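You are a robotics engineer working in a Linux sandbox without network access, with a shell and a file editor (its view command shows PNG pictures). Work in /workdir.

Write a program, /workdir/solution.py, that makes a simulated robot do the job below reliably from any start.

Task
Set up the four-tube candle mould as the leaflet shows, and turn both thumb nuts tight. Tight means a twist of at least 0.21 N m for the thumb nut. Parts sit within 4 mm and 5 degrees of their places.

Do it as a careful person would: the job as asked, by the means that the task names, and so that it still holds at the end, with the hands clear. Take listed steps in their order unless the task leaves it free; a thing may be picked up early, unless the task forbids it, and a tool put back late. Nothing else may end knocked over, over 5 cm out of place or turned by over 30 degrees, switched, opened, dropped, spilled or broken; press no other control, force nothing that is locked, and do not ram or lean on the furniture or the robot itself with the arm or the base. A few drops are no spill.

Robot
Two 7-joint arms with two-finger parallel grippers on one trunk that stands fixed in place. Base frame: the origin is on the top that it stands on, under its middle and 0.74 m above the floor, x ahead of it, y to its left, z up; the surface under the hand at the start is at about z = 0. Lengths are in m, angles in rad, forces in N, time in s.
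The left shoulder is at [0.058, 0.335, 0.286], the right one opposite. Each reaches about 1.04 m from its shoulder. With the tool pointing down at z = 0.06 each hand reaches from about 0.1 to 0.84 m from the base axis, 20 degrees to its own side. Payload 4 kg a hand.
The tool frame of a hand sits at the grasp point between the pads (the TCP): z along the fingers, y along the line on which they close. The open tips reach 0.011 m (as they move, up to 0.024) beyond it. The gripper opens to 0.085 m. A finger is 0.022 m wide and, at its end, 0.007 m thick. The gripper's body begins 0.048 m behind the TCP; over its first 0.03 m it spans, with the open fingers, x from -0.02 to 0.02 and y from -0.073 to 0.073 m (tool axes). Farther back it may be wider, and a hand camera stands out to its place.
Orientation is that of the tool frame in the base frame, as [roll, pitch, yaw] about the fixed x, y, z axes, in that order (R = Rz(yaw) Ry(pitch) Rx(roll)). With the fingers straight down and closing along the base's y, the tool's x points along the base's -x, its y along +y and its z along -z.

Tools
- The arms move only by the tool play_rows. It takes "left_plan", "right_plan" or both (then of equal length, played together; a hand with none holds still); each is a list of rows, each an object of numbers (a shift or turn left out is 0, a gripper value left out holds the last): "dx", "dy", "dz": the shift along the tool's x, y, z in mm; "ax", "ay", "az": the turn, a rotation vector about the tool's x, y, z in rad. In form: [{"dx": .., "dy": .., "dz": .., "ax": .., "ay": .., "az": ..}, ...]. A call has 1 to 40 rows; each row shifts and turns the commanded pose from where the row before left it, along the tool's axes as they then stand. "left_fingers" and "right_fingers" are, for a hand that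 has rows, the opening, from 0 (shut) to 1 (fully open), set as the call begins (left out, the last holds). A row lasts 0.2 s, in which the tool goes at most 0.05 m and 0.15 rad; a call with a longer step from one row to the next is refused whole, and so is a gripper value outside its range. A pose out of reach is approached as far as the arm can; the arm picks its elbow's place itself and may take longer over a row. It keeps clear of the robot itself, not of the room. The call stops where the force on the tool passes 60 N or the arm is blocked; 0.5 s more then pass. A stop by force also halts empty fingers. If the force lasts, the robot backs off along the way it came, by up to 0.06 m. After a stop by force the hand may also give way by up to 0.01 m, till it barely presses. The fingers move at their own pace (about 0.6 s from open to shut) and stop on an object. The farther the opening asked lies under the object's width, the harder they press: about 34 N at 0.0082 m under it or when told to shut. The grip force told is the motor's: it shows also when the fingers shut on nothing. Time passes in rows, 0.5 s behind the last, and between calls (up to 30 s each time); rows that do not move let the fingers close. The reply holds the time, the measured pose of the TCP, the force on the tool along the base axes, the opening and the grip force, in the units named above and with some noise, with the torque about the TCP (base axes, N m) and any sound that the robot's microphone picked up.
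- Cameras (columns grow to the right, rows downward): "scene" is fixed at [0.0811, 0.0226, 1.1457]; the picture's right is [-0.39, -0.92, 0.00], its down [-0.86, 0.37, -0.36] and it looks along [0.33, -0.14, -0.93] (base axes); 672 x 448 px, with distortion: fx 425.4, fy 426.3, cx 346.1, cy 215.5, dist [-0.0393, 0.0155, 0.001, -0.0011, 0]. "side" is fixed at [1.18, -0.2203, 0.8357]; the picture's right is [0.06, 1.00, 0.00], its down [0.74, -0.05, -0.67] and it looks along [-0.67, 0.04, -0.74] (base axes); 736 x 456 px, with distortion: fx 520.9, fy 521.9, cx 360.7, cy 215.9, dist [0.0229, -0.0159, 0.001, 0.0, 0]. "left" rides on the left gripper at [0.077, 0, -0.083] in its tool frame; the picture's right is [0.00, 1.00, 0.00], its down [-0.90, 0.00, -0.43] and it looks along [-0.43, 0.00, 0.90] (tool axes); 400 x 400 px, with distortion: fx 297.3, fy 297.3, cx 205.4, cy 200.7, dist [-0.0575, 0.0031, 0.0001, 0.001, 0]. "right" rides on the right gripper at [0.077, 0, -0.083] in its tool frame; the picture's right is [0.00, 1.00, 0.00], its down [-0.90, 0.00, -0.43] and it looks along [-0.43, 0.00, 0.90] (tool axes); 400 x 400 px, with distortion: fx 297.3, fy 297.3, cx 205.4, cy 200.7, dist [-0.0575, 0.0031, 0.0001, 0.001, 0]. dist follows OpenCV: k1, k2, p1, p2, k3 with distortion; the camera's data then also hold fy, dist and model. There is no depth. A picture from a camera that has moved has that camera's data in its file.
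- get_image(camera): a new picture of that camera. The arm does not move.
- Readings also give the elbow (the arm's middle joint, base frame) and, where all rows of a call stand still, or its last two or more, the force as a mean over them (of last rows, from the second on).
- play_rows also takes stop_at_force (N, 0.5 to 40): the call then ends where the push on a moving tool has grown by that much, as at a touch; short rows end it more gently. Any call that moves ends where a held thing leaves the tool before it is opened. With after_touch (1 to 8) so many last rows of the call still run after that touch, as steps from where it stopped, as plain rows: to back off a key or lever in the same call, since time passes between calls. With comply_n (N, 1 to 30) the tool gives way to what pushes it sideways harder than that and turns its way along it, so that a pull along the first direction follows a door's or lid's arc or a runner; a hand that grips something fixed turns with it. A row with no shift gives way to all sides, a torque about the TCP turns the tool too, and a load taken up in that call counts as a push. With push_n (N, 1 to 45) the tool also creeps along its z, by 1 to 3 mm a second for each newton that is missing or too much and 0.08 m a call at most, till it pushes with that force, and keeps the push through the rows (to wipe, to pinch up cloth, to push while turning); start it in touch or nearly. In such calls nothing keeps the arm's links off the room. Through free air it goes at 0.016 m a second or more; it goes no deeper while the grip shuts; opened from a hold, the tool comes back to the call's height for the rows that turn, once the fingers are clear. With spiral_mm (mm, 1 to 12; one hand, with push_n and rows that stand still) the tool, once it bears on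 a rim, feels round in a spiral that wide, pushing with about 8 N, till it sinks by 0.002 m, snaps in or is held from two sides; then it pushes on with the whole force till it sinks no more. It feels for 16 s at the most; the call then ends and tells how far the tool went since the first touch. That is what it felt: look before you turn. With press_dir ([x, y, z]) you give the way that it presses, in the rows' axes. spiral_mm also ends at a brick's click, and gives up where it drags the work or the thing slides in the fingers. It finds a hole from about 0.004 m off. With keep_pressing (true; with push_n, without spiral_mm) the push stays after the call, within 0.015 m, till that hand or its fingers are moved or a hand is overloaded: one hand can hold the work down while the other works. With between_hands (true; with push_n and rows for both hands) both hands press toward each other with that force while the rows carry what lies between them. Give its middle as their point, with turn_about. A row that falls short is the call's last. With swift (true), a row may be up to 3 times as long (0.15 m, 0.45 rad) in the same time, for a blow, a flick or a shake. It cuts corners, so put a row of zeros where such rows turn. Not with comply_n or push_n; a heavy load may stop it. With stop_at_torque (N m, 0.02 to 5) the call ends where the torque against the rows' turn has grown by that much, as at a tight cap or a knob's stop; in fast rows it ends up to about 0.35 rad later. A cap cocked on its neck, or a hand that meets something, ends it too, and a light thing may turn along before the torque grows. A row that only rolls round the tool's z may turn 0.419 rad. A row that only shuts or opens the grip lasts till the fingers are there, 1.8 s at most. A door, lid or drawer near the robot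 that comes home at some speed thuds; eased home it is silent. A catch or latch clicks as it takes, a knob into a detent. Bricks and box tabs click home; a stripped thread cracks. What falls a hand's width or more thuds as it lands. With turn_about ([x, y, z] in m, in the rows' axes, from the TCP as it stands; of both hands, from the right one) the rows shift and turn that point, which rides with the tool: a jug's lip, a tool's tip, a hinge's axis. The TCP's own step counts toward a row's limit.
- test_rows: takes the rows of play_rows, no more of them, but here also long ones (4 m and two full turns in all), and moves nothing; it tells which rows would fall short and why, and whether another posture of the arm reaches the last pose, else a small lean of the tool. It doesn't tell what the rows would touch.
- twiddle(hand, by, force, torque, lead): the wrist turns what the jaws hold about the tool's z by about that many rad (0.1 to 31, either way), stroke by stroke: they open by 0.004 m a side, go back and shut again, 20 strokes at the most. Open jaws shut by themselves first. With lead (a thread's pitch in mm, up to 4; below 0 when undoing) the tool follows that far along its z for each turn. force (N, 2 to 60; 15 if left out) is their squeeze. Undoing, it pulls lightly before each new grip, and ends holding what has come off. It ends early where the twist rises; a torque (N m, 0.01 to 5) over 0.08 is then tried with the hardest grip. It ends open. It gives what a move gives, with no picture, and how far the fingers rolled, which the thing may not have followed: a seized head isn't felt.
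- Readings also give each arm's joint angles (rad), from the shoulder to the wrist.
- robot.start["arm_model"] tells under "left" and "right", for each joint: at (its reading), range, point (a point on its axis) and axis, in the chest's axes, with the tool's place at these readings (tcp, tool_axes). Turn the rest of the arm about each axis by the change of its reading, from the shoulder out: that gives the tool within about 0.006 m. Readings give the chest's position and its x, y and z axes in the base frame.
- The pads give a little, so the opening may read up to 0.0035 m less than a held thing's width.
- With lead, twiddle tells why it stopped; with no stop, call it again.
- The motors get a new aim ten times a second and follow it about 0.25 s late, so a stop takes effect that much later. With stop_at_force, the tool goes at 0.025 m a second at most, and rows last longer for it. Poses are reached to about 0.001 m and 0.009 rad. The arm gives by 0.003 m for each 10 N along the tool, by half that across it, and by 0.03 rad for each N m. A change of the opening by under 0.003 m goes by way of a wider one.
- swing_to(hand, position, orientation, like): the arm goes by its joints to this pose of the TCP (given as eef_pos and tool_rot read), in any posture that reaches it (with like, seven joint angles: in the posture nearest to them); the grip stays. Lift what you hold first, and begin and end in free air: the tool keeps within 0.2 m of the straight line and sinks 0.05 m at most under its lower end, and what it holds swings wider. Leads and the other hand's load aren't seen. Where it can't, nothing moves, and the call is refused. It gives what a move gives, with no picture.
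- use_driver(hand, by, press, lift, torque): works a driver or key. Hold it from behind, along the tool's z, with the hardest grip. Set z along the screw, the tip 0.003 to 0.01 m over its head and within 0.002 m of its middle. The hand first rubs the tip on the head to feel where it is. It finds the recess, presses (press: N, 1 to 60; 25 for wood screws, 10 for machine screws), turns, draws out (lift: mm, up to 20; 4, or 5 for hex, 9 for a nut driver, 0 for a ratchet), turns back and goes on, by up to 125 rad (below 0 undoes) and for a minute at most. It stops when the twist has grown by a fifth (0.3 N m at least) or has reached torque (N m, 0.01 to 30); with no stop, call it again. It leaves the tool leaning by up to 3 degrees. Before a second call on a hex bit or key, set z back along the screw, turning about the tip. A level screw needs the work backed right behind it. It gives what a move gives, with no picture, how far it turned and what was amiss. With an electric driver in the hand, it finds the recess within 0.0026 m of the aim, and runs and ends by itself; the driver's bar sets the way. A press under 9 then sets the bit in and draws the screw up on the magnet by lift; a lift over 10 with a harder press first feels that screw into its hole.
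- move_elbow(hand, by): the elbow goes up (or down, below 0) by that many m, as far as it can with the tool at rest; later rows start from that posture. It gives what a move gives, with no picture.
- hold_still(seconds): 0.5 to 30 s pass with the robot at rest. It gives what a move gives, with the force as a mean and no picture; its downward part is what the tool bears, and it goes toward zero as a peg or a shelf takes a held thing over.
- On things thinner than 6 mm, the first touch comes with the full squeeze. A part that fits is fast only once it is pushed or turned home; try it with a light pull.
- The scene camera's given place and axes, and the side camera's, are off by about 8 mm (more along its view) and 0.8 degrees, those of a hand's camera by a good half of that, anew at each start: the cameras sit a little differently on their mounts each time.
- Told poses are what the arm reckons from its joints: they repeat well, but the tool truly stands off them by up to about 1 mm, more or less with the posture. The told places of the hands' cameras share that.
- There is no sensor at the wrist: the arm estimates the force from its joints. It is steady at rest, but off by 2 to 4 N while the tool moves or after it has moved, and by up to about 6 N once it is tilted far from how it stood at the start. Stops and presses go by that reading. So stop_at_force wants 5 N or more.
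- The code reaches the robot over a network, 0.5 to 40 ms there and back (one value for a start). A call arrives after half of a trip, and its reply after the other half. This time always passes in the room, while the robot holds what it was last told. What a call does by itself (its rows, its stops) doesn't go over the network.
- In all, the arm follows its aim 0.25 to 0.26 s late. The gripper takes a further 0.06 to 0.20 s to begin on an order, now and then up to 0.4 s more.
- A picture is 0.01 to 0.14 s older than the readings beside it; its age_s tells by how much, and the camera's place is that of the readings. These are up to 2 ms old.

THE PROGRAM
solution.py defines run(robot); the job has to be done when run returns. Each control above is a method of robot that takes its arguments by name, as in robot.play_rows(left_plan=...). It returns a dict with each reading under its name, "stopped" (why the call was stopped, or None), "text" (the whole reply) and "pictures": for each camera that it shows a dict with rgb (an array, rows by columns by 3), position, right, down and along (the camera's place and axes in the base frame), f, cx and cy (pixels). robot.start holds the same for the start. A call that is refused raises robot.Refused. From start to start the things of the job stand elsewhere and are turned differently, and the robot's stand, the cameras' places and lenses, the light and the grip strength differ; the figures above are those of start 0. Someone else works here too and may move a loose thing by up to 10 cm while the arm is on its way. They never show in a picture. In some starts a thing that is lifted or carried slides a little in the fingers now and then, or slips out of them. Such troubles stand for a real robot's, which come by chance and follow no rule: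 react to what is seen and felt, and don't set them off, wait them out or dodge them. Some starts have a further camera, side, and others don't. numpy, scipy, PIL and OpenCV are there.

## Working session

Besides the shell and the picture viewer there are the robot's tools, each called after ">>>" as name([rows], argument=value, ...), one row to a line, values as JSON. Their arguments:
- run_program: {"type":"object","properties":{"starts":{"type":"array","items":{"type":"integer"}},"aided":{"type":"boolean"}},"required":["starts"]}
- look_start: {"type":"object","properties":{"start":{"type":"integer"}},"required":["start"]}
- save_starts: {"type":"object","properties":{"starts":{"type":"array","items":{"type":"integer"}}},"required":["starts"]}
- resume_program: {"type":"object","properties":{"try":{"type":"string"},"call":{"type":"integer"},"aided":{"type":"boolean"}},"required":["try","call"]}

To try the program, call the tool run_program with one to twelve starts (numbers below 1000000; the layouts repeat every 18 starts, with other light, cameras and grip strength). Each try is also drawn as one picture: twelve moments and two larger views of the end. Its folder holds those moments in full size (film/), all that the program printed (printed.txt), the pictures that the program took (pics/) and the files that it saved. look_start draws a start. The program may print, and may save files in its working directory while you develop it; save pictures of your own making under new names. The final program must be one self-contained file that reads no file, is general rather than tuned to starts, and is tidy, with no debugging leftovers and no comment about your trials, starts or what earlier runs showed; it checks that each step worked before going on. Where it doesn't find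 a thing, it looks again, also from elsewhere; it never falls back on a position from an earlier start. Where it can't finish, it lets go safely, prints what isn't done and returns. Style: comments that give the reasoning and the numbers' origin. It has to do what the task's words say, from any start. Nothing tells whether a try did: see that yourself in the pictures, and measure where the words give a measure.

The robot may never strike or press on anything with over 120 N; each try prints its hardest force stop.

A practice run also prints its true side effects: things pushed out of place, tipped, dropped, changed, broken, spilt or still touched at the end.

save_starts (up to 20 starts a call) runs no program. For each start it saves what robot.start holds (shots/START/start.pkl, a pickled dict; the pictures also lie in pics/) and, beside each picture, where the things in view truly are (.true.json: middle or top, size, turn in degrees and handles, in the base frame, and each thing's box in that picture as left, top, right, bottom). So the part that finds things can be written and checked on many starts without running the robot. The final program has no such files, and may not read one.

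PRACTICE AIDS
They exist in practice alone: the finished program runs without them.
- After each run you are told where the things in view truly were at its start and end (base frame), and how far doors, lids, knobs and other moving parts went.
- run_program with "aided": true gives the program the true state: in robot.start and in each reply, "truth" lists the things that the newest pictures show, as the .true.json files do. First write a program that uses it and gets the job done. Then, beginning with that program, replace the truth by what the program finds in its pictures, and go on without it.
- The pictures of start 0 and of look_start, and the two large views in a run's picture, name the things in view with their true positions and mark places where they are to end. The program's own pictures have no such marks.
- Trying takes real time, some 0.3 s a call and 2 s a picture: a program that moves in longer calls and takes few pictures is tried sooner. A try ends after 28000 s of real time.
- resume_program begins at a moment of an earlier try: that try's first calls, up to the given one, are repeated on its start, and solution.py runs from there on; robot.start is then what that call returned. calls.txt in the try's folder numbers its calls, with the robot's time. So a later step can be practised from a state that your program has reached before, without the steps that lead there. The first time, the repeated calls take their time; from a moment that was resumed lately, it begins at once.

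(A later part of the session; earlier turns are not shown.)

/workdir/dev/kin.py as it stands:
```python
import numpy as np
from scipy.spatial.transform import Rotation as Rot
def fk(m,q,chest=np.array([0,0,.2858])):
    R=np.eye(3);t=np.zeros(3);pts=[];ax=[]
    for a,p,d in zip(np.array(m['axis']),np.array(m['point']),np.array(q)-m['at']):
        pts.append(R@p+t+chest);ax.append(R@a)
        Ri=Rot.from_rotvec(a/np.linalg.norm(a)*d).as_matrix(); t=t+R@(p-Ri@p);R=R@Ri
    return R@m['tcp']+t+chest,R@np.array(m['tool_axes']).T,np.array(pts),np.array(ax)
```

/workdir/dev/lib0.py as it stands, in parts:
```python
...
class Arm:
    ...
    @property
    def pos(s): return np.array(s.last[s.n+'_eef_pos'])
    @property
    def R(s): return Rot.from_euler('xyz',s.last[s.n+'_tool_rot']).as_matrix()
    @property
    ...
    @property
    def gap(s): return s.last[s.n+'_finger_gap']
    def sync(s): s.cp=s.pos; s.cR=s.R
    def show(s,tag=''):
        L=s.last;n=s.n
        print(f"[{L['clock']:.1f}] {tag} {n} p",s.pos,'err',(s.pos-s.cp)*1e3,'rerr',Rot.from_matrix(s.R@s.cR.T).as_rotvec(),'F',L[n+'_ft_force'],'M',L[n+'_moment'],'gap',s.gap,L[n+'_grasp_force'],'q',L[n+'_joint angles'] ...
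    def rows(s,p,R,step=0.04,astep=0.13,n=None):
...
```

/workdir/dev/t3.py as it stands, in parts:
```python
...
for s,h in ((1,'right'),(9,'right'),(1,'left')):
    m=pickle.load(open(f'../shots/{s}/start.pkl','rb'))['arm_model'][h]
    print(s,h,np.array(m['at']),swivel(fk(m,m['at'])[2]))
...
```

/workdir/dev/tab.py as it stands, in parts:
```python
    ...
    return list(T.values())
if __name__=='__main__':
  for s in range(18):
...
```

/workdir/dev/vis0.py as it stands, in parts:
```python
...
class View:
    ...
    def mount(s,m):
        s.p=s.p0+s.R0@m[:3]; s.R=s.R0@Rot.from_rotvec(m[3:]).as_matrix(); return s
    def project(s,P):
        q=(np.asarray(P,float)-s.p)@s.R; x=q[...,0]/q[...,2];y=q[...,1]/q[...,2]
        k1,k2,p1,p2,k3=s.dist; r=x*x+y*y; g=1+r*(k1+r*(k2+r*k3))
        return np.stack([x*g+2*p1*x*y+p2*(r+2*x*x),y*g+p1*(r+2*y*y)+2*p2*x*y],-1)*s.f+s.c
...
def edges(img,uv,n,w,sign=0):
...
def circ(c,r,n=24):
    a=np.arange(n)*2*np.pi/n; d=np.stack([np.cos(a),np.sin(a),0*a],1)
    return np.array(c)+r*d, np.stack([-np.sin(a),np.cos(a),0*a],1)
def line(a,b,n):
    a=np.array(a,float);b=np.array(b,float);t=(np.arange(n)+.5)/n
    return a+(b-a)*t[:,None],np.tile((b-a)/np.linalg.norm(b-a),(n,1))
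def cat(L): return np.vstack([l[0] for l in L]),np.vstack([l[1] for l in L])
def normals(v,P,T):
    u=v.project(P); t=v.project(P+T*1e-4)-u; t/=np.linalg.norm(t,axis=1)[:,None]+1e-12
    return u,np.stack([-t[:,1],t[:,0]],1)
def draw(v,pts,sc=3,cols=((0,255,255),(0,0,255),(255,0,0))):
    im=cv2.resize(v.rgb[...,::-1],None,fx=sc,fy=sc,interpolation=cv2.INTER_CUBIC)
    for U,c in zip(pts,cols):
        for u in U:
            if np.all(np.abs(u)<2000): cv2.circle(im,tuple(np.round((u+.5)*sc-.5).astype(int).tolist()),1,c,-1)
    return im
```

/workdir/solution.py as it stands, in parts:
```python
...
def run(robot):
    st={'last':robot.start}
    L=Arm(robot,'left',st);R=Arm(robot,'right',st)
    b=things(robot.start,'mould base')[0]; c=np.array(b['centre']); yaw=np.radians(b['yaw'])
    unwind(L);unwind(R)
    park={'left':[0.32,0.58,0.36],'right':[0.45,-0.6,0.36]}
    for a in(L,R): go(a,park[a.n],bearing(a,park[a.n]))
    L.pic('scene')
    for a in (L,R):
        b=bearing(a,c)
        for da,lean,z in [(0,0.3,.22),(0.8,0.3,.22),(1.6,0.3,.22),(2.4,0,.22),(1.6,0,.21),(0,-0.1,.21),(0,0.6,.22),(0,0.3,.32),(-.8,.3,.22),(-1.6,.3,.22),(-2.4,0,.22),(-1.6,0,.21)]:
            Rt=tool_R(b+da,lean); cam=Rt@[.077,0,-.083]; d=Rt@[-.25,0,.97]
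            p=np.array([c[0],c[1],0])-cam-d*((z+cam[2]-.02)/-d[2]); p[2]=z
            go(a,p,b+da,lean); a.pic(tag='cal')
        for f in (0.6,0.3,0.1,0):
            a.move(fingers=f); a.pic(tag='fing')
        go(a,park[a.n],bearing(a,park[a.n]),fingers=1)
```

View /workdir/dev/a.png

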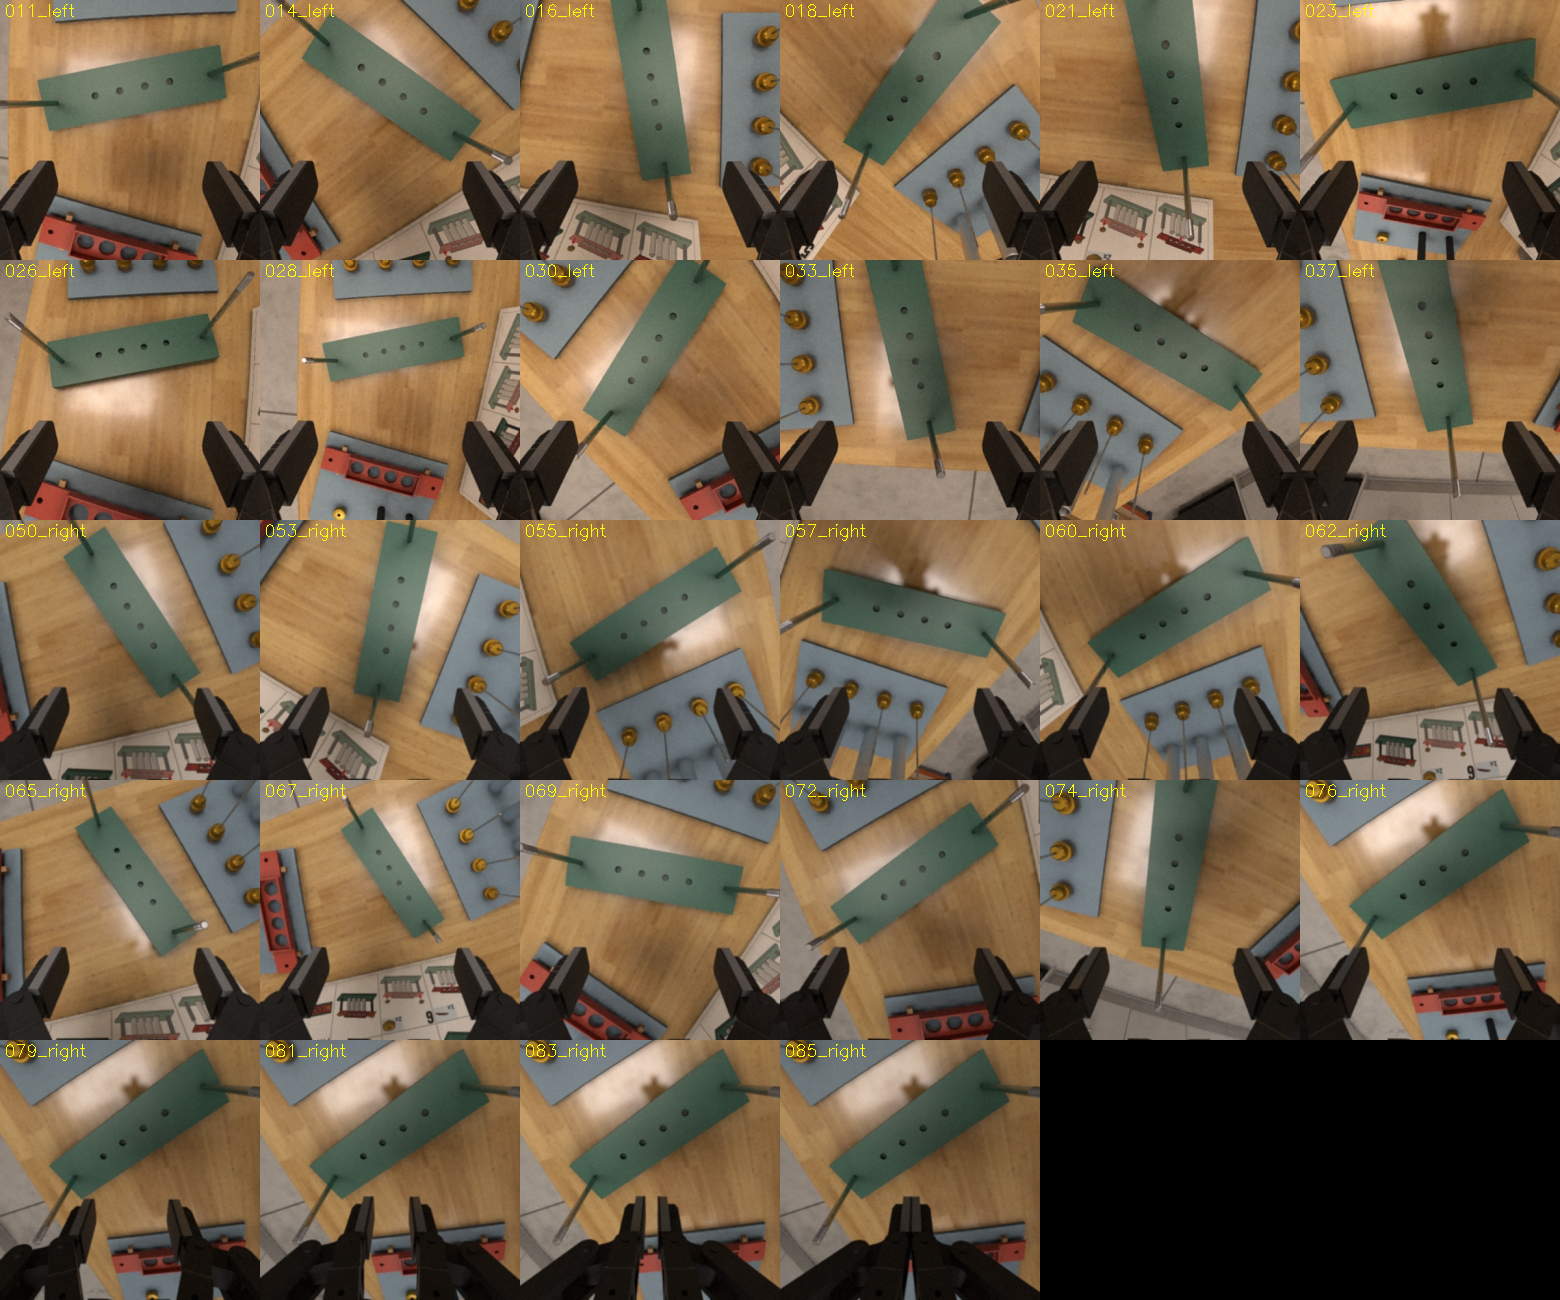

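```bash
cd /workdir/dev; cat > t4.py <<'E'
from vis0 import *
from kin import fk
import glob,sys
def Rz(a): return Rot.from_rotvec([0,0,a]).as_matrix()
CP=np.array([.077,0,-.0827]);a=np.arcsin(.43);CR=np.array([[0,1,0],[-np.cos(a),0,-np.sin(a)],[-np.sin(a),0,np.cos(a)]]).T
def cal(s,h,src,jo,show=False):
    D=[pickle.load(open(f,'rb')) for f in sorted(glob.glob(f'../runs/004_start{s}/p*_{h}_cal.pkl'))]
    S=pickle.load(open(f'../shots/{s}/start.pkl','rb'));m=S['arm_model'][h]
    V=[View(d['pic']) for d in D];J=[]
    for v,d in zip(V,D):
        if src=='tool':
            R=Rot.from_euler('xyz',d['last'][h+'_tool_rot']).as_matrix();v.R0=R@CR;v.p0=np.array(d['last'][h+'_eef_pos'])+R@CP
        _,_,pts,ax=fk(m,d['last'][h+'_joint angles'])
        J.append(np.vstack([v.R0.T@np.cross(ax,v.p0-pts).T,v.R0.T@ax.T]))
    b=[t for d in D for t in d['truth'] if t['name']=='mould base'][0]
    x=np.r_[np.zeros(6),b['centre'][:2],np.radians(b['yaw']),.02,.005,.14,.04,np.zeros(6)]
    def view(x,i): return V[i].mount(x[:6]+J[i][:,:6]@x[13:19]*jo)
    def model(x,i,vis):
        bx,by,ya,bz,hr,hl,hw=x[6:13]
        C=[[hl,-hw,bz],[hl,hw,bz],[-hl,hw,bz],[-hl,-hw,bz]]
        P,T=cat([circ([k*.038,0,bz],hr,16) for k in(-1.5,-.5,.5,1.5)]);T=-T
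        P,T=cat([(P,T)]+[line(C[k],C[(k+1)%4],(14,40)[k%2]) for k in range(4) if vis[k]])
        return P@Rz(ya).T+[bx,by,0],T@Rz(ya).T
    VIS=[]
    for v in V:
        c=Rz(x[8]).T@(v.p0-[x[6],x[7],0]);VIS.append([c[0]<.13,c[1]<.03,c[0]>-.13,c[1]>-.03])
    for it,w in enumerate((12,8,5,3,2,1.5,1.5)):
        obs=[]
        for i in range(len(V)):
            v=view(x,i);P,T=model(x,i,VIS[i]);u,n=normals(v,P,T)
            im=v.rgb.astype(np.float32)
            if it<4: e,g=edges(100*np.log((im[...,1]+8)/(im[...,0]+8)),u,n,w,-1);ok=g>8;ok[:64]=False
            else:
                Y=im@[.3,.59,.11]
                e,g=edges(Y,u,n,w,1);e[:64],g[:64]=edges(Y,u[:64],n[:64],w,-1);ok=g>12
            ok&=(u.min(1)>4)&(u.max(1)<395)&~((u[:,1]>235)&(abs(u[:,0]-205)>85))
            obs.append((e,n,ok))
        def res(x):
            return np.concatenate([((view(x,i).project(model(x,i,VIS[i])[0])-e)*n).sum(1)[ok] for i,(e,n,ok) in enumerate(obs)]+[x[:3]/0.004*.3,x[3:6]/0.008*.3,x[13:19]/.002*.3])
        r=least_squares(res,x,loss='soft_l1',f_scale=0.3,x_scale=1e-3,max_nfev=8);x=r.x
    print(s,h,src,jo,'med %.3f p90 %.3f'%tuple(np.percentile(abs(r.fun),[50,90])),np.round(x[:6]*1e3,1),'base',np.round((x[6:8]-b['centre'][:2])*1e3,1),np.round(x[9:13]*1e3,2),np.round(x[13:]*1e3,1))
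    if show:
        ims=[draw(view(x,i),[view(x,i).project(model(x,i,VIS[i])[0]),obs[i][0][obs[i][2]]],2) for i in (1,3,5,6)]
        cv2.imwrite('a.png',np.vstack([np.hstack(ims[:2]),np.hstack(ims[2:])]))
    return x
if __name__=='__main__':
  out={}
  for s in (6,1,9,4):
    for h in('left','right'):
        for src,jo in(('cam',0),('tool',0),('cam',1),('tool',1)): out[s,h,src,jo]=cal(s,h,src,jo)
  pickle.dump(out,open('cal4.pkl','wb'))
E
time python3 t4.py
```

```text
6 left cam 0 med 0.129 p90 0.310 [ 0.1  3.4 -1.7 -1.8 -2.2 -0.1] base [1.3 1.5] [ 18.16   5.39 140.1   40.09] [0. 0. 0. 0. 0. 0.]
6 left tool 0 med 0.338 p90 0.969 [ 0.4  3.7 -1.8 -1.8 -2.  -5.3] base [1.4 1.5] [   18.46 -6988.8    140.8     40.29] [0. 0. 0. 0. 0. 0.]
6 left cam 1 med 0.408 p90 0.683 [-0.2  2.9 -1.  -2.7 -1.3  0.1] base [1.2 1.3] [   17.65 11664.68   139.5     39.7 ] [-0.  -0.2 -0.1  0.  -0.2 -0. ]
6 left tool 1 med 0.403 p90 0.670 [  0.6   3.9  -2.4  -1.7  -0.9 -11.3] base [0.8 0.5] [    18.83 -19858.34    139.85     39.8 ] [-0.1 -0.8 -0.6 -0.8 -0.4  0.7]
6 right cam 0 med 0.154 p90 0.394 [ -0.1   4.2  -1.4   3.3  -6.9 -10.9] base [ 0.9 -0.8] [ 18.84   5.38 139.98  40.03] [0. 0. 0. 0. 0. 0.]
6 right tool 0 med 0.175 p90 0.456 [ -0.4   3.7  -1.5   0.7  -5.  -15.6] base [ 0.8 -0.7] [ 18.89   5.37 139.98  40.02] [0. 0. 0. 0. 0. 0.]
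6 right cam 1 med 0.149 p90 0.385 [-0.1  4.3 -1.3  3.7 -8.4 -5.6] base [ 0.6 -0.5] [ 18.73   5.38 139.98  40.04] [ 0.1 -0.3  0.   0.5 -0.6 -0.6]
6 right tool 1 med 0.447 p90 0.792 [-0.3  1.8  1.3 -2.5 -8.3 -3.4] base [0.3 0.6] [    17.75 -23321.37    138.72     39.43] [-0.  -0.5 -1.   0.1 -1.2 -1.3]
1 left cam 0 med 0.518 p90 0.936 [ 3.6  3.9  9.3 -1.6 -7.   4.4] base [0.1 0.4] [     18.15 -104243.86     138.98      39.47] [0. 0. 0. 0. 0. 0.]
1 left tool 0 med 0.531 p90 0.956 [ 3.9  3.7  8.7 -3.6 -7.3  2.3] base [ 0.6 -0.3] [   19.01 -9703.04   138.88    39.43] [0. 0. 0. 0. 0. 0.]
1 left cam 1 med 0.154 p90 0.460 [ 2.3  4.   8.1 -1.3 -2.1  0.9] base [0.8 0.9] [     17.27 -189409.77     140.48      40.21] [ 0.2 -0.2  1.3  1.8 -0.4 -1.3]
1 left tool 1 med 0.161 p90 0.460 [ 3.   4.   6.8 -3.2 -3.4 -2.4] base [ 1.6 -0.1] [   18.08 23666.07   140.76    40.24] [ 0.   0.  -0.   0.9  0.7 -2.1]
1 right cam 0 med 0.553 p90 0.957 [ 1.6 -2.8 -9.4  1.6 -4.1  5.5] base [-0.1 -0.1] [   17.77 13360.93   138.95    39.37] [0. 0. 0. 0. 0. 0.]
1 right tool 0 med 0.578 p90 0.958 [ 2.  -4.2 -8.6 -2.5 -3.1 -5.7] base [ 0.3 -0.3] [    17.02 117386.85    138.86     39.34] [0. 0. 0. 0. 0. 0.]
1 right cam 1 med 0.547 p90 0.954 [ 0.9 -3.  -7.8  1.9 -2.4  8.8] base [ 0.7 -1. ] [  18.71 5237.33  139.39   40.06] [-0.6 -1.1  1.7  0.6 -0.1  0.3]
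1 right tool 1 med 0.564 p90 0.960 [ 1.7 -3.3 -8.4  0.1 -3.3  1.3] base [ 0.1 -1.3] [    17.25 -23801.49    138.71     39.3 ] [ 0.5  0.4  2.2  0.8 -0.2  0.5]
9 left cam 0 med 0.165 p90 0.412 [ -2.1  -1.4   9.7  -3.9   2.5 -10. ] base [ 0.4 -0.6] [ 18.17 -11.85 140.2   40.18] [0. 0. 0. 0. 0. 0.]
9 left tool 0 med 0.143 p90 0.416 [ -3.2  -1.1   8.7  -4.4   7.5 -15.2] base [-0.4  0.1] [  18.88 -176.18  140.32   40.19] [0. 0. 0. 0. 0. 0.]
9 left cam 1 med 0.148 p90 0.382 [-2.5 -1.7  9.2 -5.6  3.2 -7.3] base [-0.2 -0.7] [ 18.14   5.44 140.07  40.12] [ 0.3  1.4 -1.  -0.6  0.3  0.3]
9 left tool 1 med 0.138 p90 0.366 [ -3.   -1.2   8.6  -4.4   6.1 -12.3] base [1.1 0.9] [   19.32 -2483.05   140.47    40.23] [-2.6 -1.6  0.3  0.3  0.  -0.3]
9 right cam 0 med 0.387 p90 0.711 [-3.2 -1.8  3.2 -9.3 -1.5  8.7] base [-0.  -0.2] [   18.03 15070.29   139.91    39.87] [0. 0. 0. 0. 0. 0.]
9 right tool 0 med 0.170 p90 0.415 [-3.2 -1.7  3.5 -9.8 -1.3  7.4] base [-0.   0.3] [    18.44 -64716.41    140.15     40.1 ] [0. 0. 0. 0. 0. 0.]
9 right cam 1 med 0.125 p90 0.312 [-3.2 -1.6  3.4 -8.7 -2.  10.7] base [-0.5  0. ] [ 18.44   5.43 140.06  40.08] [-0.1  0.  -0.6  0.5 -0.1  0.2]
9 right tool 1 med 0.144 p90 0.341 [ -3.4  -1.4   2.6 -10.2   0.    5. ] base [-0.3 -1. ] [ 18.8    5.43 140.14  40.07] [-0.2  1.2  1.4 -0.3 -0.   1.5]
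4 left cam 0 med 0.165 p90 0.531 [-2.1 -0.6 -7.6 -1.4 -1.8 10. ] base [-0.1 -0. ] [    18.73 -50481.68    141.26     40.38] [0. 0. 0. 0. 0. 0.]
4 left tool 0 med 0.200 p90 0.572 [-3.1 -0.8  2.9  3.7 -1.2 20. ] base [0.4 0.2] [     17.87 -614891.91     136.71      39.21] [0. 0. 0. 0. 0. 0.]
4 left cam 1 med 0.279 p90 0.629 [-0.4  0.8 -6.8  3.4 -2.8 -7.9] base [ 0.4 -0.2] [   18.39 91129.31   141.4     40.56] [-0.1  0.1  0.9  1.2 -1.4 -1.3]
4 left tool 1 med 0.207 p90 0.622 [-3.  -1.4  2.6  2.2 -0.3 13.9] base [ 0.1 -0.8] [    17.83 -68139.96    136.96     39.3 ] [-0.6 -1.3 -0.4 -0.5 -1.4  0.6]
4 right cam 0 med 0.443 p90 0.860 [  1.   -3.3   5.3 -11.1  -4.1   3. ] base [-0.3 -0.1] [    17.13 -60309.04    138.59     39.44] [0. 0. 0. 0. 0. 0.]
4 right tool 0 med 0.287 p90 0.906 [  1.1  -2.6   2.  -11.9  -3.9  -1.1] base [-0.2 -0.1] [    17.86 -44040.45    139.94     40.  ] [0. 0. 0. 0. 0. 0.]
4 right cam 1 med 0.181 p90 0.501 [  1.   -2.8   3.6 -10.9  -3.1   1.5] base [ 0.3 -0.6] [    18.1  -31514.09    139.49     39.91] [ 0.   0.5  1.  -0.8  0.4  0.6]
4 right tool 1 med 0.201 p90 0.568 [  0.6  -4.5   4.5 -16.1   1.3 -15.7] base [ 0.9 -1. ] [    17.17 201617.68    139.27     39.85] [ 0.   0.2  1.2  0.5  1.3 -0.8]
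real	0m37.525s
user	1m10.811s
sys	0m0.757s
```

```bash
cd /workdir/dev; cat >> vis0.py <<'E'
def solve(fun,x,x0,sig,scale=.3,iters=3):
    x=np.array(x,float);sig=np.asarray(sig,float)
    for _ in range(iters):
        r=fun(x);J=np.stack([(fun(x+d)-r)/1e-3 for d in np.diag(sig)*1e-3],1)
        dx=np.zeros(len(x))
        for k in range(5):
            w=1/(scale**2+(r+J@dx)**2*.25)
            H=J.T@(J*w[:,None])+np.eye(len(x));dx=-np.linalg.solve(H,J.T@(w*r)+(x-x0)/sig)
        x+=dx*sig
    return x,r+J@dx
E
python3 - <<'E'
s=open('t4.py').read()
s=s.replace("+[x[:3]/0.004*.3,x[3:6]/0.008*.3,x[13:19]/.002*.3]","")
s=s.replace("r=least_squares(res,x,loss='soft_l1',f_scale=0.3,x_scale=1e-3,max_nfev=8);x=r.x","x,fun=solve(res,x,x0,[.005]*3+[.01]*3+[.003,.003,.02,.002,.001,.001,.001]+[.001]*6,max(.3,w/5),2)").replace('r.fun','fun').replace("    VIS=[]","    VIS=[];x0=x.copy()")
open('t4.py','w').write(s)
E
export OMP_NUM_THREADS=1; time python3 t4.py
```

```text
6 left cam 0 med 0.130 p90 0.307 [ 0.1  3.3 -1.7 -2.2 -2.2 -0. ] base [1.3 1.5] [ 18.16   5.39 140.09  40.07] [0. 0. 0. 0. 0. 0.]
6 left tool 0 med 0.143 p90 0.341 [ 0.2  3.7 -2.1 -2.3 -1.3 -5.3] base [1.1 1.3] [ 18.68   5.39 140.07  40.04] [0. 0. 0. 0. 0. 0.]
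6 left cam 1 med 0.124 p90 0.296 [ 0.3  3.2 -1.6 -2.4 -2.  -2.8] base [1. 1.] [ 18.07   5.39 140.1   40.07] [ 0.  -0.  -0.8 -0.1 -0.3 -0.1]
6 left tool 1 med 0.117 p90 0.319 [  0.4   3.8  -2.2  -2.2  -0.5 -11.1] base [0.7 0.5] [ 18.95   5.4  140.1   40.05] [ 0.1 -0.3 -0.9 -0.6 -0.4  0.4]
6 right cam 0 med 0.154 p90 0.394 [ -0.1   4.2  -1.4   3.3  -7.  -10.7] base [ 0.9 -0.8] [ 18.85   5.38 139.98  40.02] [0. 0. 0. 0. 0. 0.]
6 right tool 0 med 0.174 p90 0.452 [ -0.4   3.7  -1.6   0.7  -5.2 -15.2] base [ 0.8 -0.7] [ 18.91   5.37 139.98  40.02] [0. 0. 0. 0. 0. 0.]
6 right cam 1 med 0.148 p90 0.386 [-0.1  4.3 -1.3  3.6 -8.3 -6.1] base [ 0.6 -0.6] [ 18.74   5.38 139.98  40.03] [ 0.1 -0.2  0.1  0.5 -0.6 -0.5]
6 right tool 1 med 0.158 p90 0.416 [-0.3  3.8 -1.6  1.  -8.1 -4.4] base [-0.1 -0.2] [ 18.85   5.37 139.98  40.03] [ 0.   0.  -0.4  0.7 -1.4 -0.8]
1 left cam 0 med 0.191 p90 0.448 [ 3.4  4.1  7.9 -1.6 -7.1  8.9] base [0.2 0.4] [ 18.55   5.38 140.06  40.04] [0. 0. 0. 0. 0. 0.]
1 left tool 0 med 0.196 p90 0.495 [ 3.6  4.2  7.2 -3.2 -6.8  4.5] base [ 0.7 -0.4] [ 19.44   5.37 140.07  40.02] [0. 0. 0. 0. 0. 0.]
1 left cam 1 med 0.158 p90 0.380 [ 2.5  3.9  8.4 -1.8 -2.6  1.3] base [0.4 0.9] [ 17.55   5.38 140.03  40.02] [ 0.1  0.5  1.   1.5 -0.5 -0.8]
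1 left tool 1 med 0.166 p90 0.422 [ 2.8  3.6  8.  -4.  -2.5 -2.8] base [ 1.3 -0.1] [ 18.03   5.37 140.06  40.01] [ 0.1  0.4 -0.   0.9  0.7 -1.8]
1 right cam 0 med 0.174 p90 0.423 [  2.   -2.3 -10.7   2.   -4.6   2.2] base [-0.1 -0.2] [ 18.69   5.31 139.86  39.92] [0. 0. 0. 0. 0. 0.]
1 right tool 0 med 0.176 p90 0.466 [  2.1  -3.3 -10.1  -1.1  -2.8  -9.1] base [ 0.3 -0.4] [ 18.11   5.3  139.86  39.9 ] [0. 0. 0. 0. 0. 0.]
1 right cam 1 med 0.166 p90 0.425 [  1.8  -2.6 -10.3   1.7  -3.4  -1.3] base [ 0.4 -0.4] [ 18.69   5.31 139.85  39.92] [ 0.2 -0.6  0.5  0.1  0.5 -0.5]
1 right tool 1 med 0.168 p90 0.416 [  2.4  -2.7 -10.6   0.3  -4.1  -5.1] base [ 0.1 -1.1] [ 18.15   5.3  139.88  39.91] [ 0.2  1.1  1.1  0.3 -0.   0.3]
9 left cam 0 med 0.162 p90 0.395 [ -2.3  -1.9   9.7  -5.4   3.2 -10.6] base [ 0.3 -0.5] [ 18.34   5.44 140.05  40.13] [0. 0. 0. 0. 0. 0.]
9 left tool 0 med 0.131 p90 0.323 [ -3.2  -1.3   9.3  -4.8   7.5 -15. ] base [-0.4  0.1] [ 18.85   5.43 140.04  40.11] [0. 0. 0. 0. 0. 0.]
9 left cam 1 med 0.148 p90 0.386 [-2.5 -1.7  9.2 -5.6  3.3 -7.5] base [-0.1 -0.6] [ 18.17   5.44 140.07  40.12] [ 0.1  1.3 -1.  -0.6  0.3  0.2]
9 left tool 1 med 0.132 p90 0.319 [ -3.1  -1.2   9.3  -4.5   7.2 -15. ] base [-0.4  0.2] [ 19.09   5.43 140.04  40.11] [-0.3 -0.3  0.2  0.  -0.1  0.4]
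9 right cam 0 med 0.130 p90 0.320 [-3.  -1.8  3.4 -9.3 -2.6 10.4] base [-0. -0.] [ 18.46   5.43 140.08  40.09] [0. 0. 0. 0. 0. 0.]
9 right tool 0 med 0.157 p90 0.373 [ -3.1  -2.    3.5 -10.8  -1.3   6.9] base [-0.1  0.4] [ 18.45   5.43 140.12  40.09] [0. 0. 0. 0. 0. 0.]
9 right cam 1 med 0.125 p90 0.312 [-3.2 -1.6  3.4 -8.8 -2.  10.6] base [-0.5  0. ] [ 18.45   5.43 140.07  40.08] [-0.   0.1 -0.6  0.5 -0.1  0.2]
9 right tool 1 med 0.143 p90 0.340 [ -3.4  -1.4   2.7 -10.2  -0.    5.1] base [-0.4 -0.9] [ 18.79   5.43 140.14  40.07] [-0.   1.1  1.4 -0.3 -0.   1.5]
4 left cam 0 med 0.148 p90 0.372 [-1.5 -0.2 -4.6  1.7 -2.9  7.5] base [-0.1 -0. ] [ 18.46   5.42 139.99  40.07] [0. 0. 0. 0. 0. 0.]
4 left tool 0 med 0.175 p90 0.402 [-2.5 -0.8 -5.2 -1.5 -1.2 12.8] base [0.3 0.2] [ 18.92   5.42 140.    40.05] [0. 0. 0. 0. 0. 0.]
4 left cam 1 med 0.126 p90 0.296 [-1.4 -0.8 -4.1  0.8 -1.7 -0.7] base [ 0.6 -0.3] [ 18.01   5.42 140.01  40.07] [-0.1 -0.1  1.1  0.1 -1.1 -0.6]
4 left tool 1 med 0.139 p90 0.338 [-2.3 -0.4 -5.1 -0.1  1.1 -2. ] base [-0.3 -0.1] [ 18.86   5.41 139.98  40.08] [ 0.1 -0.1  0.4  0.6 -1.5  0.7]
4 right cam 0 med 0.168 p90 0.448 [  1.   -3.    2.9 -11.6  -3.4   1.7] base [-0.2 -0.1] [ 17.97   5.29 139.89  40.  ] [0. 0. 0. 0. 0. 0.]
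4 right tool 0 med 0.195 p90 0.515 [  0.9  -3.4   3.  -13.8  -2.5  -2.8] base [ 0.  -0.4] [ 17.88   5.28 139.85  39.97] [0. 0. 0. 0. 0. 0.]
4 right cam 1 med 0.157 p90 0.416 [  1.1  -2.8   2.7 -11.3  -3.4   1.4] base [ 0.3 -0.5] [ 18.18   5.29 139.91  40.  ] [ 0.1  0.3  0.9 -0.9  0.4  0.6]
4 right tool 1 med 0.177 p90 0.504 [  0.8  -3.9   3.1 -15.1  -1.6  -4.8] base [ 0.6 -0.1] [ 17.86   5.28 139.89  39.99] [ 0.  -0.1 -0.4 -0.4  0.9 -0.2]
real	0m22.872s
user	0m21.853s
sys	0m0.543s
```

```bash
cd /workdir/dev; cat > t5.py <<'E'
from t4 import *
np.set_printoptions(precision=1)
for s,h in((1,'left'),(9,'left'),(4,'right')):
    print(s,h)
    for f in sorted(glob.glob(f'../runs/004_start{s}/p*_{h}_*.pkl')):
        d=pickle.load(open(f,'rb'));v=View(d['pic']);R=Rot.from_euler('xyz',d['last'][h+'_tool_rot']).as_matrix();p=np.array(d['last'][h+'_eef_pos'])
        dp=(v.p0-p-R@CP)*1e3;dr=Rot.from_matrix(v.R0@(R@CR).T).as_rotvec()*1e3
        print(d['tag'],'world',dp,dr,'tool',R.T@dp,R.T@dr,d['pic']['age_s'])
ims=[]
for f in sorted(glob.glob('../runs/004_start1/p*_right_*.pkl'))[-5:]:
    ims.append(cv2.resize((255*(pickle.load(open(f,'rb'))['pic']['rgb'][215:400,:,::-1]/255)**.6).astype(np.uint8),None,fx=4,fy=4,interpolation=cv2.INTER_CUBIC))
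cv2.imwrite('a.png',np.vstack([ims[0][:560],np.hstack([ims[2][:600,400:1200],ims[4][:600,400:1200]])]))
E
python3 t5.py
```

```text
1 left
cal world [-0.6  0.9 -0.3] [ 0.5  0.3 -1.7] tool [-1.1 -0.3 -0.1] [-0.3 -0.6  1.6] 0.05
cal world [-0.4  0.6 -0.1] [ 0.4  1.2 -1.3] tool [-0.3 -0.6 -0. ] [ 0.  -1.1  1.4] 0.03
cal world [-0.4  0.5  0. ] [ 0.6  1.  -1.1] tool [ 0.2 -0.6  0. ] [ 0.8 -0.1  1.4] 0.044
cal world [-0.   0.6 -0.1] [ 0.2  1.1 -1.6] tool [0.6 0.  0.1] [1.1 0.3 1.6] 0.024
cal world [ 0.1  0.2 -0.1] [ 1.2  2.2 -1.2] tool [ 0.2 -0.1  0.1] [ 2.4 -0.5  1.2] 0.038
cal world [-0.2  0.5 -0.3] [ 0.4  1.8 -0.3] tool [-0.4 -0.3  0.3] [-0.8 -1.6  0.4] 0.036
cal world [-0.3  0.8 -0. ] [ 1.   2.7 -1.6] tool [-0.7 -0.4 -0.4] [-1.7 -2.7  0.8] 0.028
cal world [-0.4  0.9 -0.1] [ 1.1  1.1 -1.9] tool [-0.9 -0.4 -0.2] [-0.4 -1.5  1.9] 0.037
cal world [-0.1  0.8  0. ] [ 1.7  1.3 -0.6] tool [-0.7  0.  -0.3] [-1.3 -1.8  0.2] 0.051
cal world [0.1 1.1 0.2] [ 0.8  1.2 -1.8] tool [-0.8  0.6 -0.5] [-1.9  0.2  1.3] 0.031
cal world [0.2 0.7 0. ] [-0.7  0.6 -2.3] tool [-0.2  0.7 -0. ] [0.7 0.7 2.3] 0.045
cal world [-0.1  0.8 -0.2] [ 1.   1.8 -2.5] tool [-0.6  0.6  0.2] [-2.   0.4  2.5] 0.025
fing world [-0.1  0.8 -0.2] [ 1.   1.7 -0.8] tool [-0.6  0.6  0.2] [-1.9  0.4  0.8] 0.043
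fing world [-0.1  0.7 -0.2] [ 1.   1.7 -0.8] tool [-0.5  0.5  0.2] [-1.9  0.4  0.9] 0.028
fing world [-0.1  0.7 -0.2] [ 1.   1.7 -0.8] tool [-0.5  0.5  0.2] [-1.9  0.4  0.8] 0.047
fing world [-0.1  0.7 -0.2] [ 1.   1.7 -0.8] tool [-0.5  0.5  0.2] [-1.9  0.4  0.8] 0.032
9 left
cal world [ 0.6 -0.1 -0.1] [-0.2 -0.3 -0.4] tool [ 0.4 -0.3  0.2] [-0.1  0.3  0.4] 0.026
cal world [ 0.6 -0.1 -0.1] [-2.   0.8  0.6] tool [0.5 0.1 0.2] [-1.7 -0.8 -1.2] 0.025
cal world [ 0.7 -0.7  0. ] [-0.9 -0.1 -0.2] tool [-0.  1. -0.] [-0.7 -0.5  0. ] 0.024
cal world [ 0.7 -0.  -0.1] [-2.  -0.   0.3] tool [-0.1  0.7  0.1] [ 0.1 -2.  -0.3] 0.024
cal world [ 0.8 -0.5 -0.2] [-2.1 -0.1  0. ] tool [0.2 0.9 0.2] [-1.5 -1.5  0. ] 0.046
cal world [ 0.6 -0.1  0. ] [0.3 0.5 0.4] tool [ 0.5 -0.4 -0.1] [-0.2 -0.6 -0.4] 0.048
cal world [ 0.3  0.  -0.4] [-1.1  0.4 -1. ] tool [-0.1 -0.2  0.5] [-1.5  0.5  0.2] 0.027
cal world [ 0.6 -0.2 -0.1] [-1.6  0.5 -0.5] tool [ 0.5 -0.3  0.2] [-1.6  0.8  0. ] 0.025
cal world [ 0.7 -0.1  0.2] [-1.4  0.4 -0.2] tool [ 0.1 -0.7 -0.2] [-0.4  1.4  0.1] 0.048
cal world [ 0.8  0.  -0.3] [-0.9  0.1  0.2] tool [-0.6 -0.5  0.1] [0.6 0.7 0. ] 0.037
cal world [ 0.9 -0.4  0.4] [-0.   0.5 -0.8] tool [-0.9 -0.3 -0.4] [0.  0.5 0.8] 0.026
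cal world [ 0.7 -0.4 -0.1] [-1.3 -0.5 -0.1] tool [-0.3 -0.7  0.1] [1.3 0.5 0.1] 0.048
fing world [ 0.7 -0.1 -0.2] [-1.3 -0.3 -0.5] tool [-0.5 -0.5  0.2] [1.2 0.7 0.5] 0.035
fing world [ 0.8 -0.1 -0.3] [-1.3 -0.3 -0.4] tool [-0.6 -0.6  0.3] [1.1 0.6 0.4] 0.031
fing world [ 0.8 -0.1 -0.2] [-1.2 -0.3 -0.4] tool [-0.6 -0.6  0.2] [1.1 0.5 0.4] 0.027
fing world [ 0.8 -0.1 -0.3] [-1.2 -0.3 -0.4] tool [-0.6 -0.6  0.3] [1.  0.6 0.4] 0.023
4 right
cal world [-0.2 -0.2  0.1] [ 1.5  0.7 -1.3] tool [-0.3  0.  -0.2] [1.1 0.4 1.7] 0.021
cal world [-0.4 -0.1 -0.3] [-0.2 -0.3 -1.6] tool [-0.2 -0.4  0.2] [-0.8 -0.2  1.5] 0.042
cal world [ 0.2 -0.2 -0.1] [0.6 0.8 0.3] tool [-0.3  0.  -0. ] [ 0.3  0.9 -0.2] 0.029
cal world [ 0.1 -0.2  0.2] [ 1.1 -0.5 -0.6] tool [-0.1 -0.2 -0.2] [-1.2 -0.4  0.6] 0.027
cal world [ 0.  -0.3  0.2] [ 0.7 -0.3 -0.1] tool [-0.2 -0.1 -0.2] [-0.7  0.3  0.1] 0.024
cal world [-0.2 -0.1  0.1] [ 1.3  2.4 -1.7] tool [-0.2 -0.  -0.1] [ 2.6 -1.1  1.5] 0.035
cal world [-0.7 -0.1  0.1] [ 1.5  0.2 -0.2] tool [-0.5 -0.4 -0.4] [1.1 0.8 0.8] 0.04
cal world [-0.1 -0.  -0.1] [-0.5  0.9 -1.9] tool [-0.1 -0.1  0. ] [-0.4 -1.   1.9] 0.037
cal world [-0.4 -0.  -0.1] [ 1.9  1.2 -1.3] tool [-0.4  0.1 -0.1] [ 1.3 -1.4  1.7] 0.034
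cal world [-0.4  0.2  0. ] [ 1.3 -0.6 -0. ] tool [-0.4  0.2 -0.2] [ 1.2 -0.7  0.4] 0.022
cal world [-0.5  0.1  0.2] [ 0.6 -0.5 -1.2] tool [-0.   0.5 -0.2] [ 0.4 -0.7  1.2] 0.043
cal world [-0.2 -0.1  0. ] [ 1.4  0.3 -1.4] tool [-0.1  0.2  0. ] [ 0.6 -1.3  1.4] 0.03
fing world [-0.2 -0.1  0.1] [ 1.1  0.3 -1.7] tool [-0.1  0.2 -0.1] [ 0.5 -1.1  1.7] 0.017
fing world [-0.2 -0.1  0.1] [ 1.1  0.4 -1.7] tool [-0.1  0.2 -0.1] [ 0.4 -1.1  1.7] 0.014
fing world [-0.2 -0.1  0. ] [ 1.2  0.5 -1.7] tool [-0.1  0.2  0. ] [ 0.3 -1.2  1.7] 0.034
fing world [-0.1 -0.1  0.1] [ 1.1  0.5 -1.7] tool [-0.   0.2 -0.1] [ 0.3 -1.2  1.7] 0.045
```

View /workdir/dev/a.png

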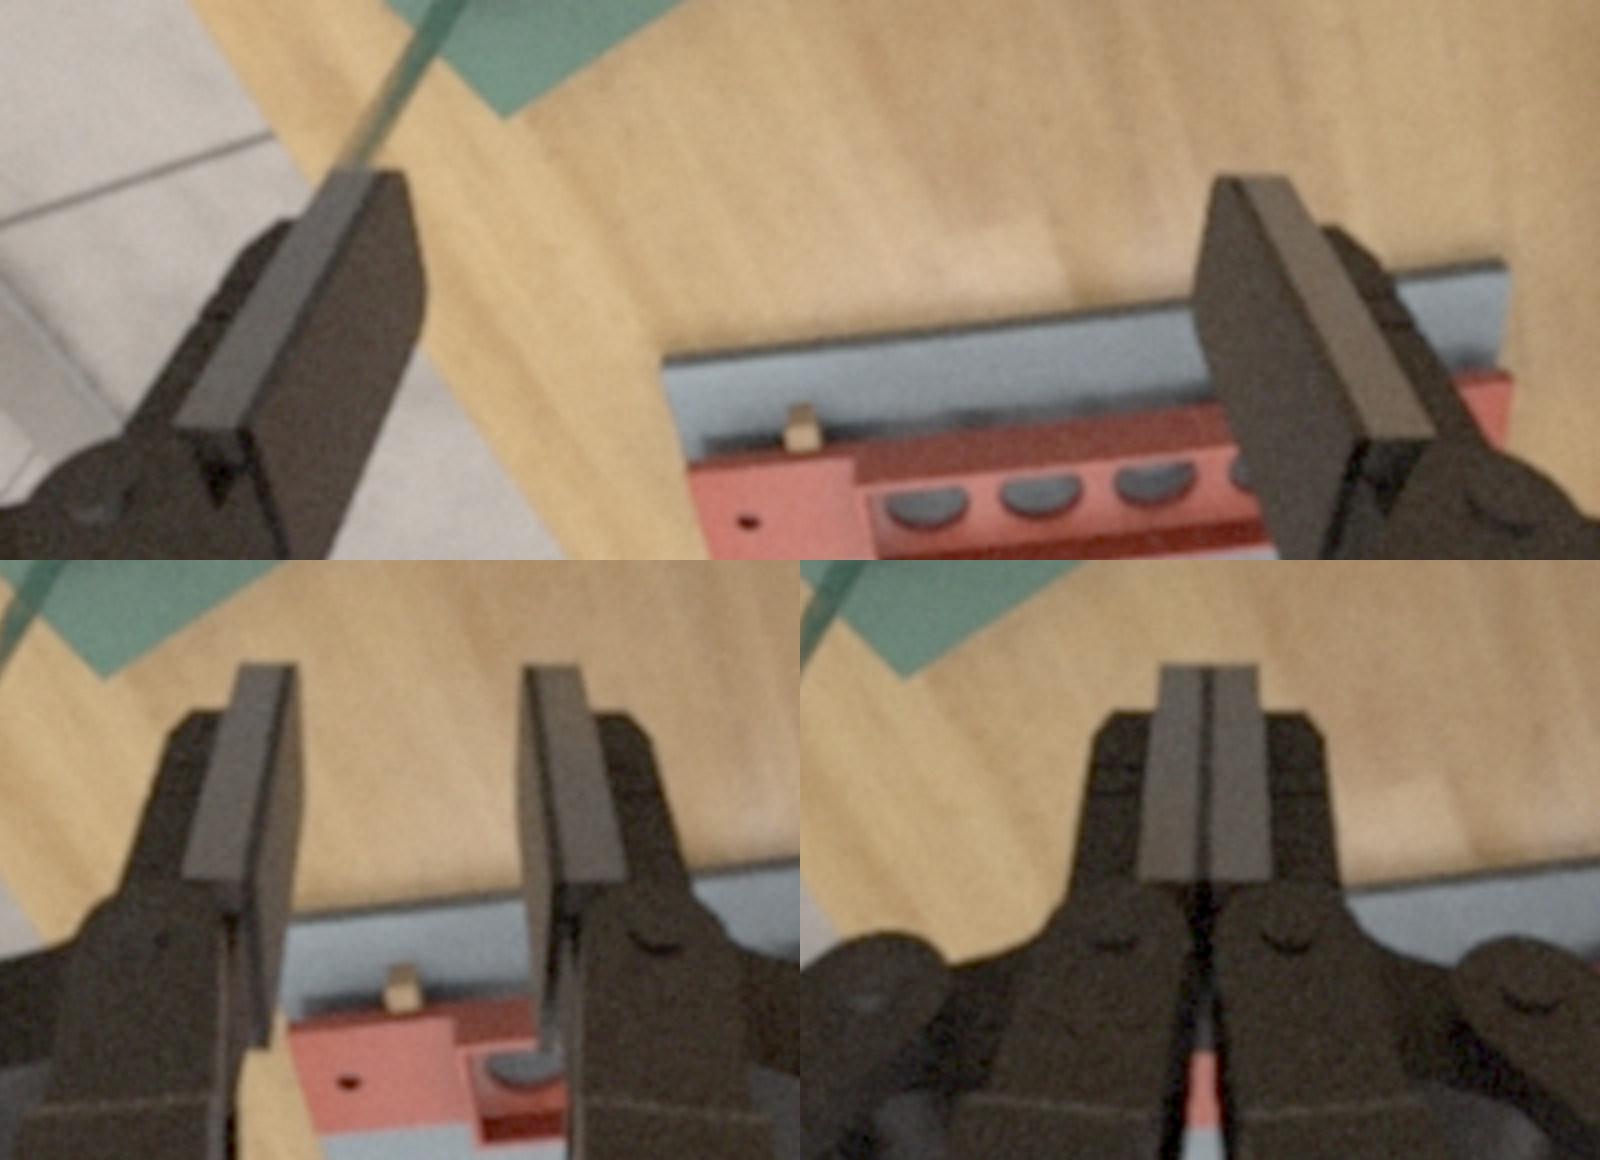

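```bash
cd /workdir/dev; python3 - <<'E'
import pickle,numpy as np
from kin import *
np.set_printoptions(precision=4,suppress=True,linewidth=200)
for s in (1,):
  for h in('left','right'):
    m=pickle.load(open(f'../shots/{s}/start.pkl','rb'))['arm_model'][h]
    p,R,pts,ax=fk(m,np.zeros(7));print(p,'\n',R,'\n',np.hstack([pts,ax]))
E
cat > t6.py <<'E'
# finger pad geometry from the calibrated cameras
from t4 import *
C=pickle.load(open('cal4.pkl','rb'))
def pads(gap,zt,xn,xf,dy,th):
    L=[]
    for sg in(-1,1):
        y=sg*gap/2+dy
        E=[line([xn,y+sg*(th-.0008),zt],[xn,y+sg*.001,zt],5)]
        if gap>.02:E+=[line([xn-.002,y,zt],[xf+.003,y,zt],10),line([xf,y,zt-.003],[xf,y,zt-.035],16)]
        L+=[(P,-T*sg) for P,T in E]
    return cat(L)
for s in (6,1,9,4):
  for h in('left','right'):
    fs=sorted(glob.glob(f'../runs/004_start{s}/p*_{h}_*.pkl'))
    for f in [fs[0],fs[1],fs[-4],fs[-3]]:
        d=pickle.load(open(f,'rb'));v=View(d['pic']);v.p0=CP;v.R0=CR;v.mount(C[s,h,'cam',1][:6])
        gap=d['last'][h+'_finger_gap']
        x0=np.array([gap,np.interp(gap,[0,.025,.051,.085],[.024,.0235,.02,.011]),.011,-.011,0,.007,0]);x=x0.copy()
        def M(x):
            P,T=pads(*x[:6]);return P@Rz(x[6]).T,T
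        for w in(4,2,1.5):
            u,n=normals(v,*M(x));e,g=edges(v.rgb@[.3,.59,.11],u,n,w,-1);ok=g>15
            x,r=solve(lambda x:((v.project(M(x)[0])-e)*n).sum(1)[ok],x,x0,[.002]*6+[.01])
        print(s,h,gap,np.round(x*1e3,2),ok.mean().round(2),np.median(abs(r)).round(2))
E
python3 t6.py
```

```text
[0.0601 0.3286 1.3305] 
 [[-1.     -0.     -0.0001]
 [ 0.     -1.      0.    ]
 [-0.0001  0.      1.    ]] 
 [[ 0.06    0.33    0.1575  0.      0.     -1.    ]
 [ 0.06    0.3354  0.2858 -0.0001  1.      0.    ]
 [ 0.06    0.3417  0.4962  0.      0.      1.    ]
 [ 0.06    0.3353  0.7066 -0.      1.      0.0001]
 [ 0.06    0.329   0.915  -0.0001  0.      1.    ]
 [ 0.06    0.3288  1.021  -0.      1.     -0.    ]
 [ 0.06    0.3286  1.1885 -0.0001  0.      1.    ]]
[ 0.0599 -0.3286  1.3305] 
 [[-1.      0.0002 -0.0002]
 [-0.0002 -1.     -0.    ]
 [-0.0002 -0.      1.    ]] 
 [[ 0.06   -0.33    0.1575  0.      0.      1.    ]
 [ 0.06   -0.3354  0.2858 -0.      1.      0.    ]
 [ 0.06   -0.3418  0.4962  0.0001 -0.     -1.    ]
 [ 0.06   -0.3353  0.7066 -0.0002  1.     -0.    ]
 [ 0.0599 -0.329   0.915   0.0001  0.     -1.    ]
 [ 0.0599 -0.3288  1.021  -0.0002  1.      0.0001]
 [ 0.0599 -0.3286  1.1885  0.0002  0.     -1.    ]]
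6 left 0.0853 [ 84.92  10.86   9.22 -10.16   0.02   7.03   1.22] 1.0 0.08
6 left 0.0853 [ 84.95  10.83   9.28 -10.21   0.06   7.02   1.38] 0.94 0.09
6 left 0.0511 [50.91 20.22  9.69 -9.8   0.08  7.01  1.02] 1.0 0.05
6 left 0.0252 [ 25.27  23.44   9.69 -10.01   0.08   7.05   2.4 ] 1.0 0.06
6 right 0.0853 [ 85.2   10.95  11.02 -11.17   0.2    7.     3.3 ] 0.81 0.08
6 right 0.0853 [ 85.19  10.98  11.05 -11.17   0.22   7.     3.93] 0.76 0.08
6 right 0.0511 [ 50.73  19.65   9.28 -10.3    0.16   7.1    3.37] 0.94 0.08
6 right 0.0252 [ 25.06  22.98   9.18 -10.28   0.18   7.05   3.53] 0.89 0.06
1 left 0.0853 [ 84.73  11.18   9.26 -10.09  -0.07   6.95   5.48] 0.98 0.07
1 left 0.0853 [ 84.75  11.16   9.29 -10.1   -0.07   6.99   4.8 ] 0.98 0.11
1 left 0.0512 [50.74 20.49  9.75 -9.67 -0.1   6.98  3.93] 1.0 0.06
1 left 0.0252 [ 25.16  23.47   9.79 -10.13  -0.09   6.73   9.21] 0.85 0.11
1 right 0.0853 [ 84.79  10.89   9.12 -10.08  -0.19   7.11   4.53] 1.0 0.12
1 right 0.0853 [ 84.76  10.86   9.08 -10.11  -0.17   7.04   5.26] 0.97 0.1
1 right 0.0512 [50.81 20.2   9.48 -9.7  -0.2   6.92  4.49] 0.89 0.06
1 right 0.0252 [25.17 23.45  9.52 -9.87 -0.2   6.96  5.1 ] 0.9 0.04
9 left 0.0853 [ 85.47  10.96  10.99 -10.86   0.19   7.    -2.  ] 0.84 0.06
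9 left 0.0853 [ 85.03  10.52   9.29 -10.42   0.17   6.96  -2.33] 0.92 0.11
9 left 0.0512 [50.9  19.88  9.37 -9.99  0.16  7.01 -1.66] 1.0 0.06
9 left 0.0251 [ 25.19  23.09   9.34 -10.14   0.13   7.05  -3.2 ] 1.0 0.06
9 right 0.0853 [ 84.74  10.72   9.04 -10.31  -0.14   6.93   4.45] 1.0 0.09
9 right 0.0853 [ 85.22  11.21  11.   -10.86  -0.11   6.94   4.37] 0.87 0.08
9 right 0.0512 [50.73 20.01  9.42 -9.98 -0.15  6.99  5.18] 0.98 0.06
9 right 0.0251 [25.02 23.26  9.27 -9.89 -0.18  7.64  5.84] 0.98 0.11
4 left 0.0851 [ 84.55  11.22   9.4  -10.01   0.32   7.11   2.67] 0.98 0.1
4 left 0.0851 [84.55 11.23  9.35 -9.96  0.31  7.04  2.73] 1.0 0.11
4 left 0.0511 [50.69 20.56  9.81 -9.6   0.26  6.94  2.42] 1.0 0.05
4 left 0.0252 [25.09 23.86  9.69 -9.52  0.26  7.03  2.86] 1.0 0.05
4 right 0.0851 [ 84.82  10.59   9.05 -10.15   0.18   7.02  -2.71] 0.89 0.09
4 right 0.0851 [ 84.8   10.59   9.02 -10.15   0.2    6.99  -1.73] 1.0 0.08
4 right 0.0511 [50.9  19.97  9.41 -9.88  0.21  6.97 -0.87] 0.92 0.1
4 right 0.0252 [ 25.39  22.67   9.61 -10.78   0.34   6.89   9.77] 0.61 0.09
```

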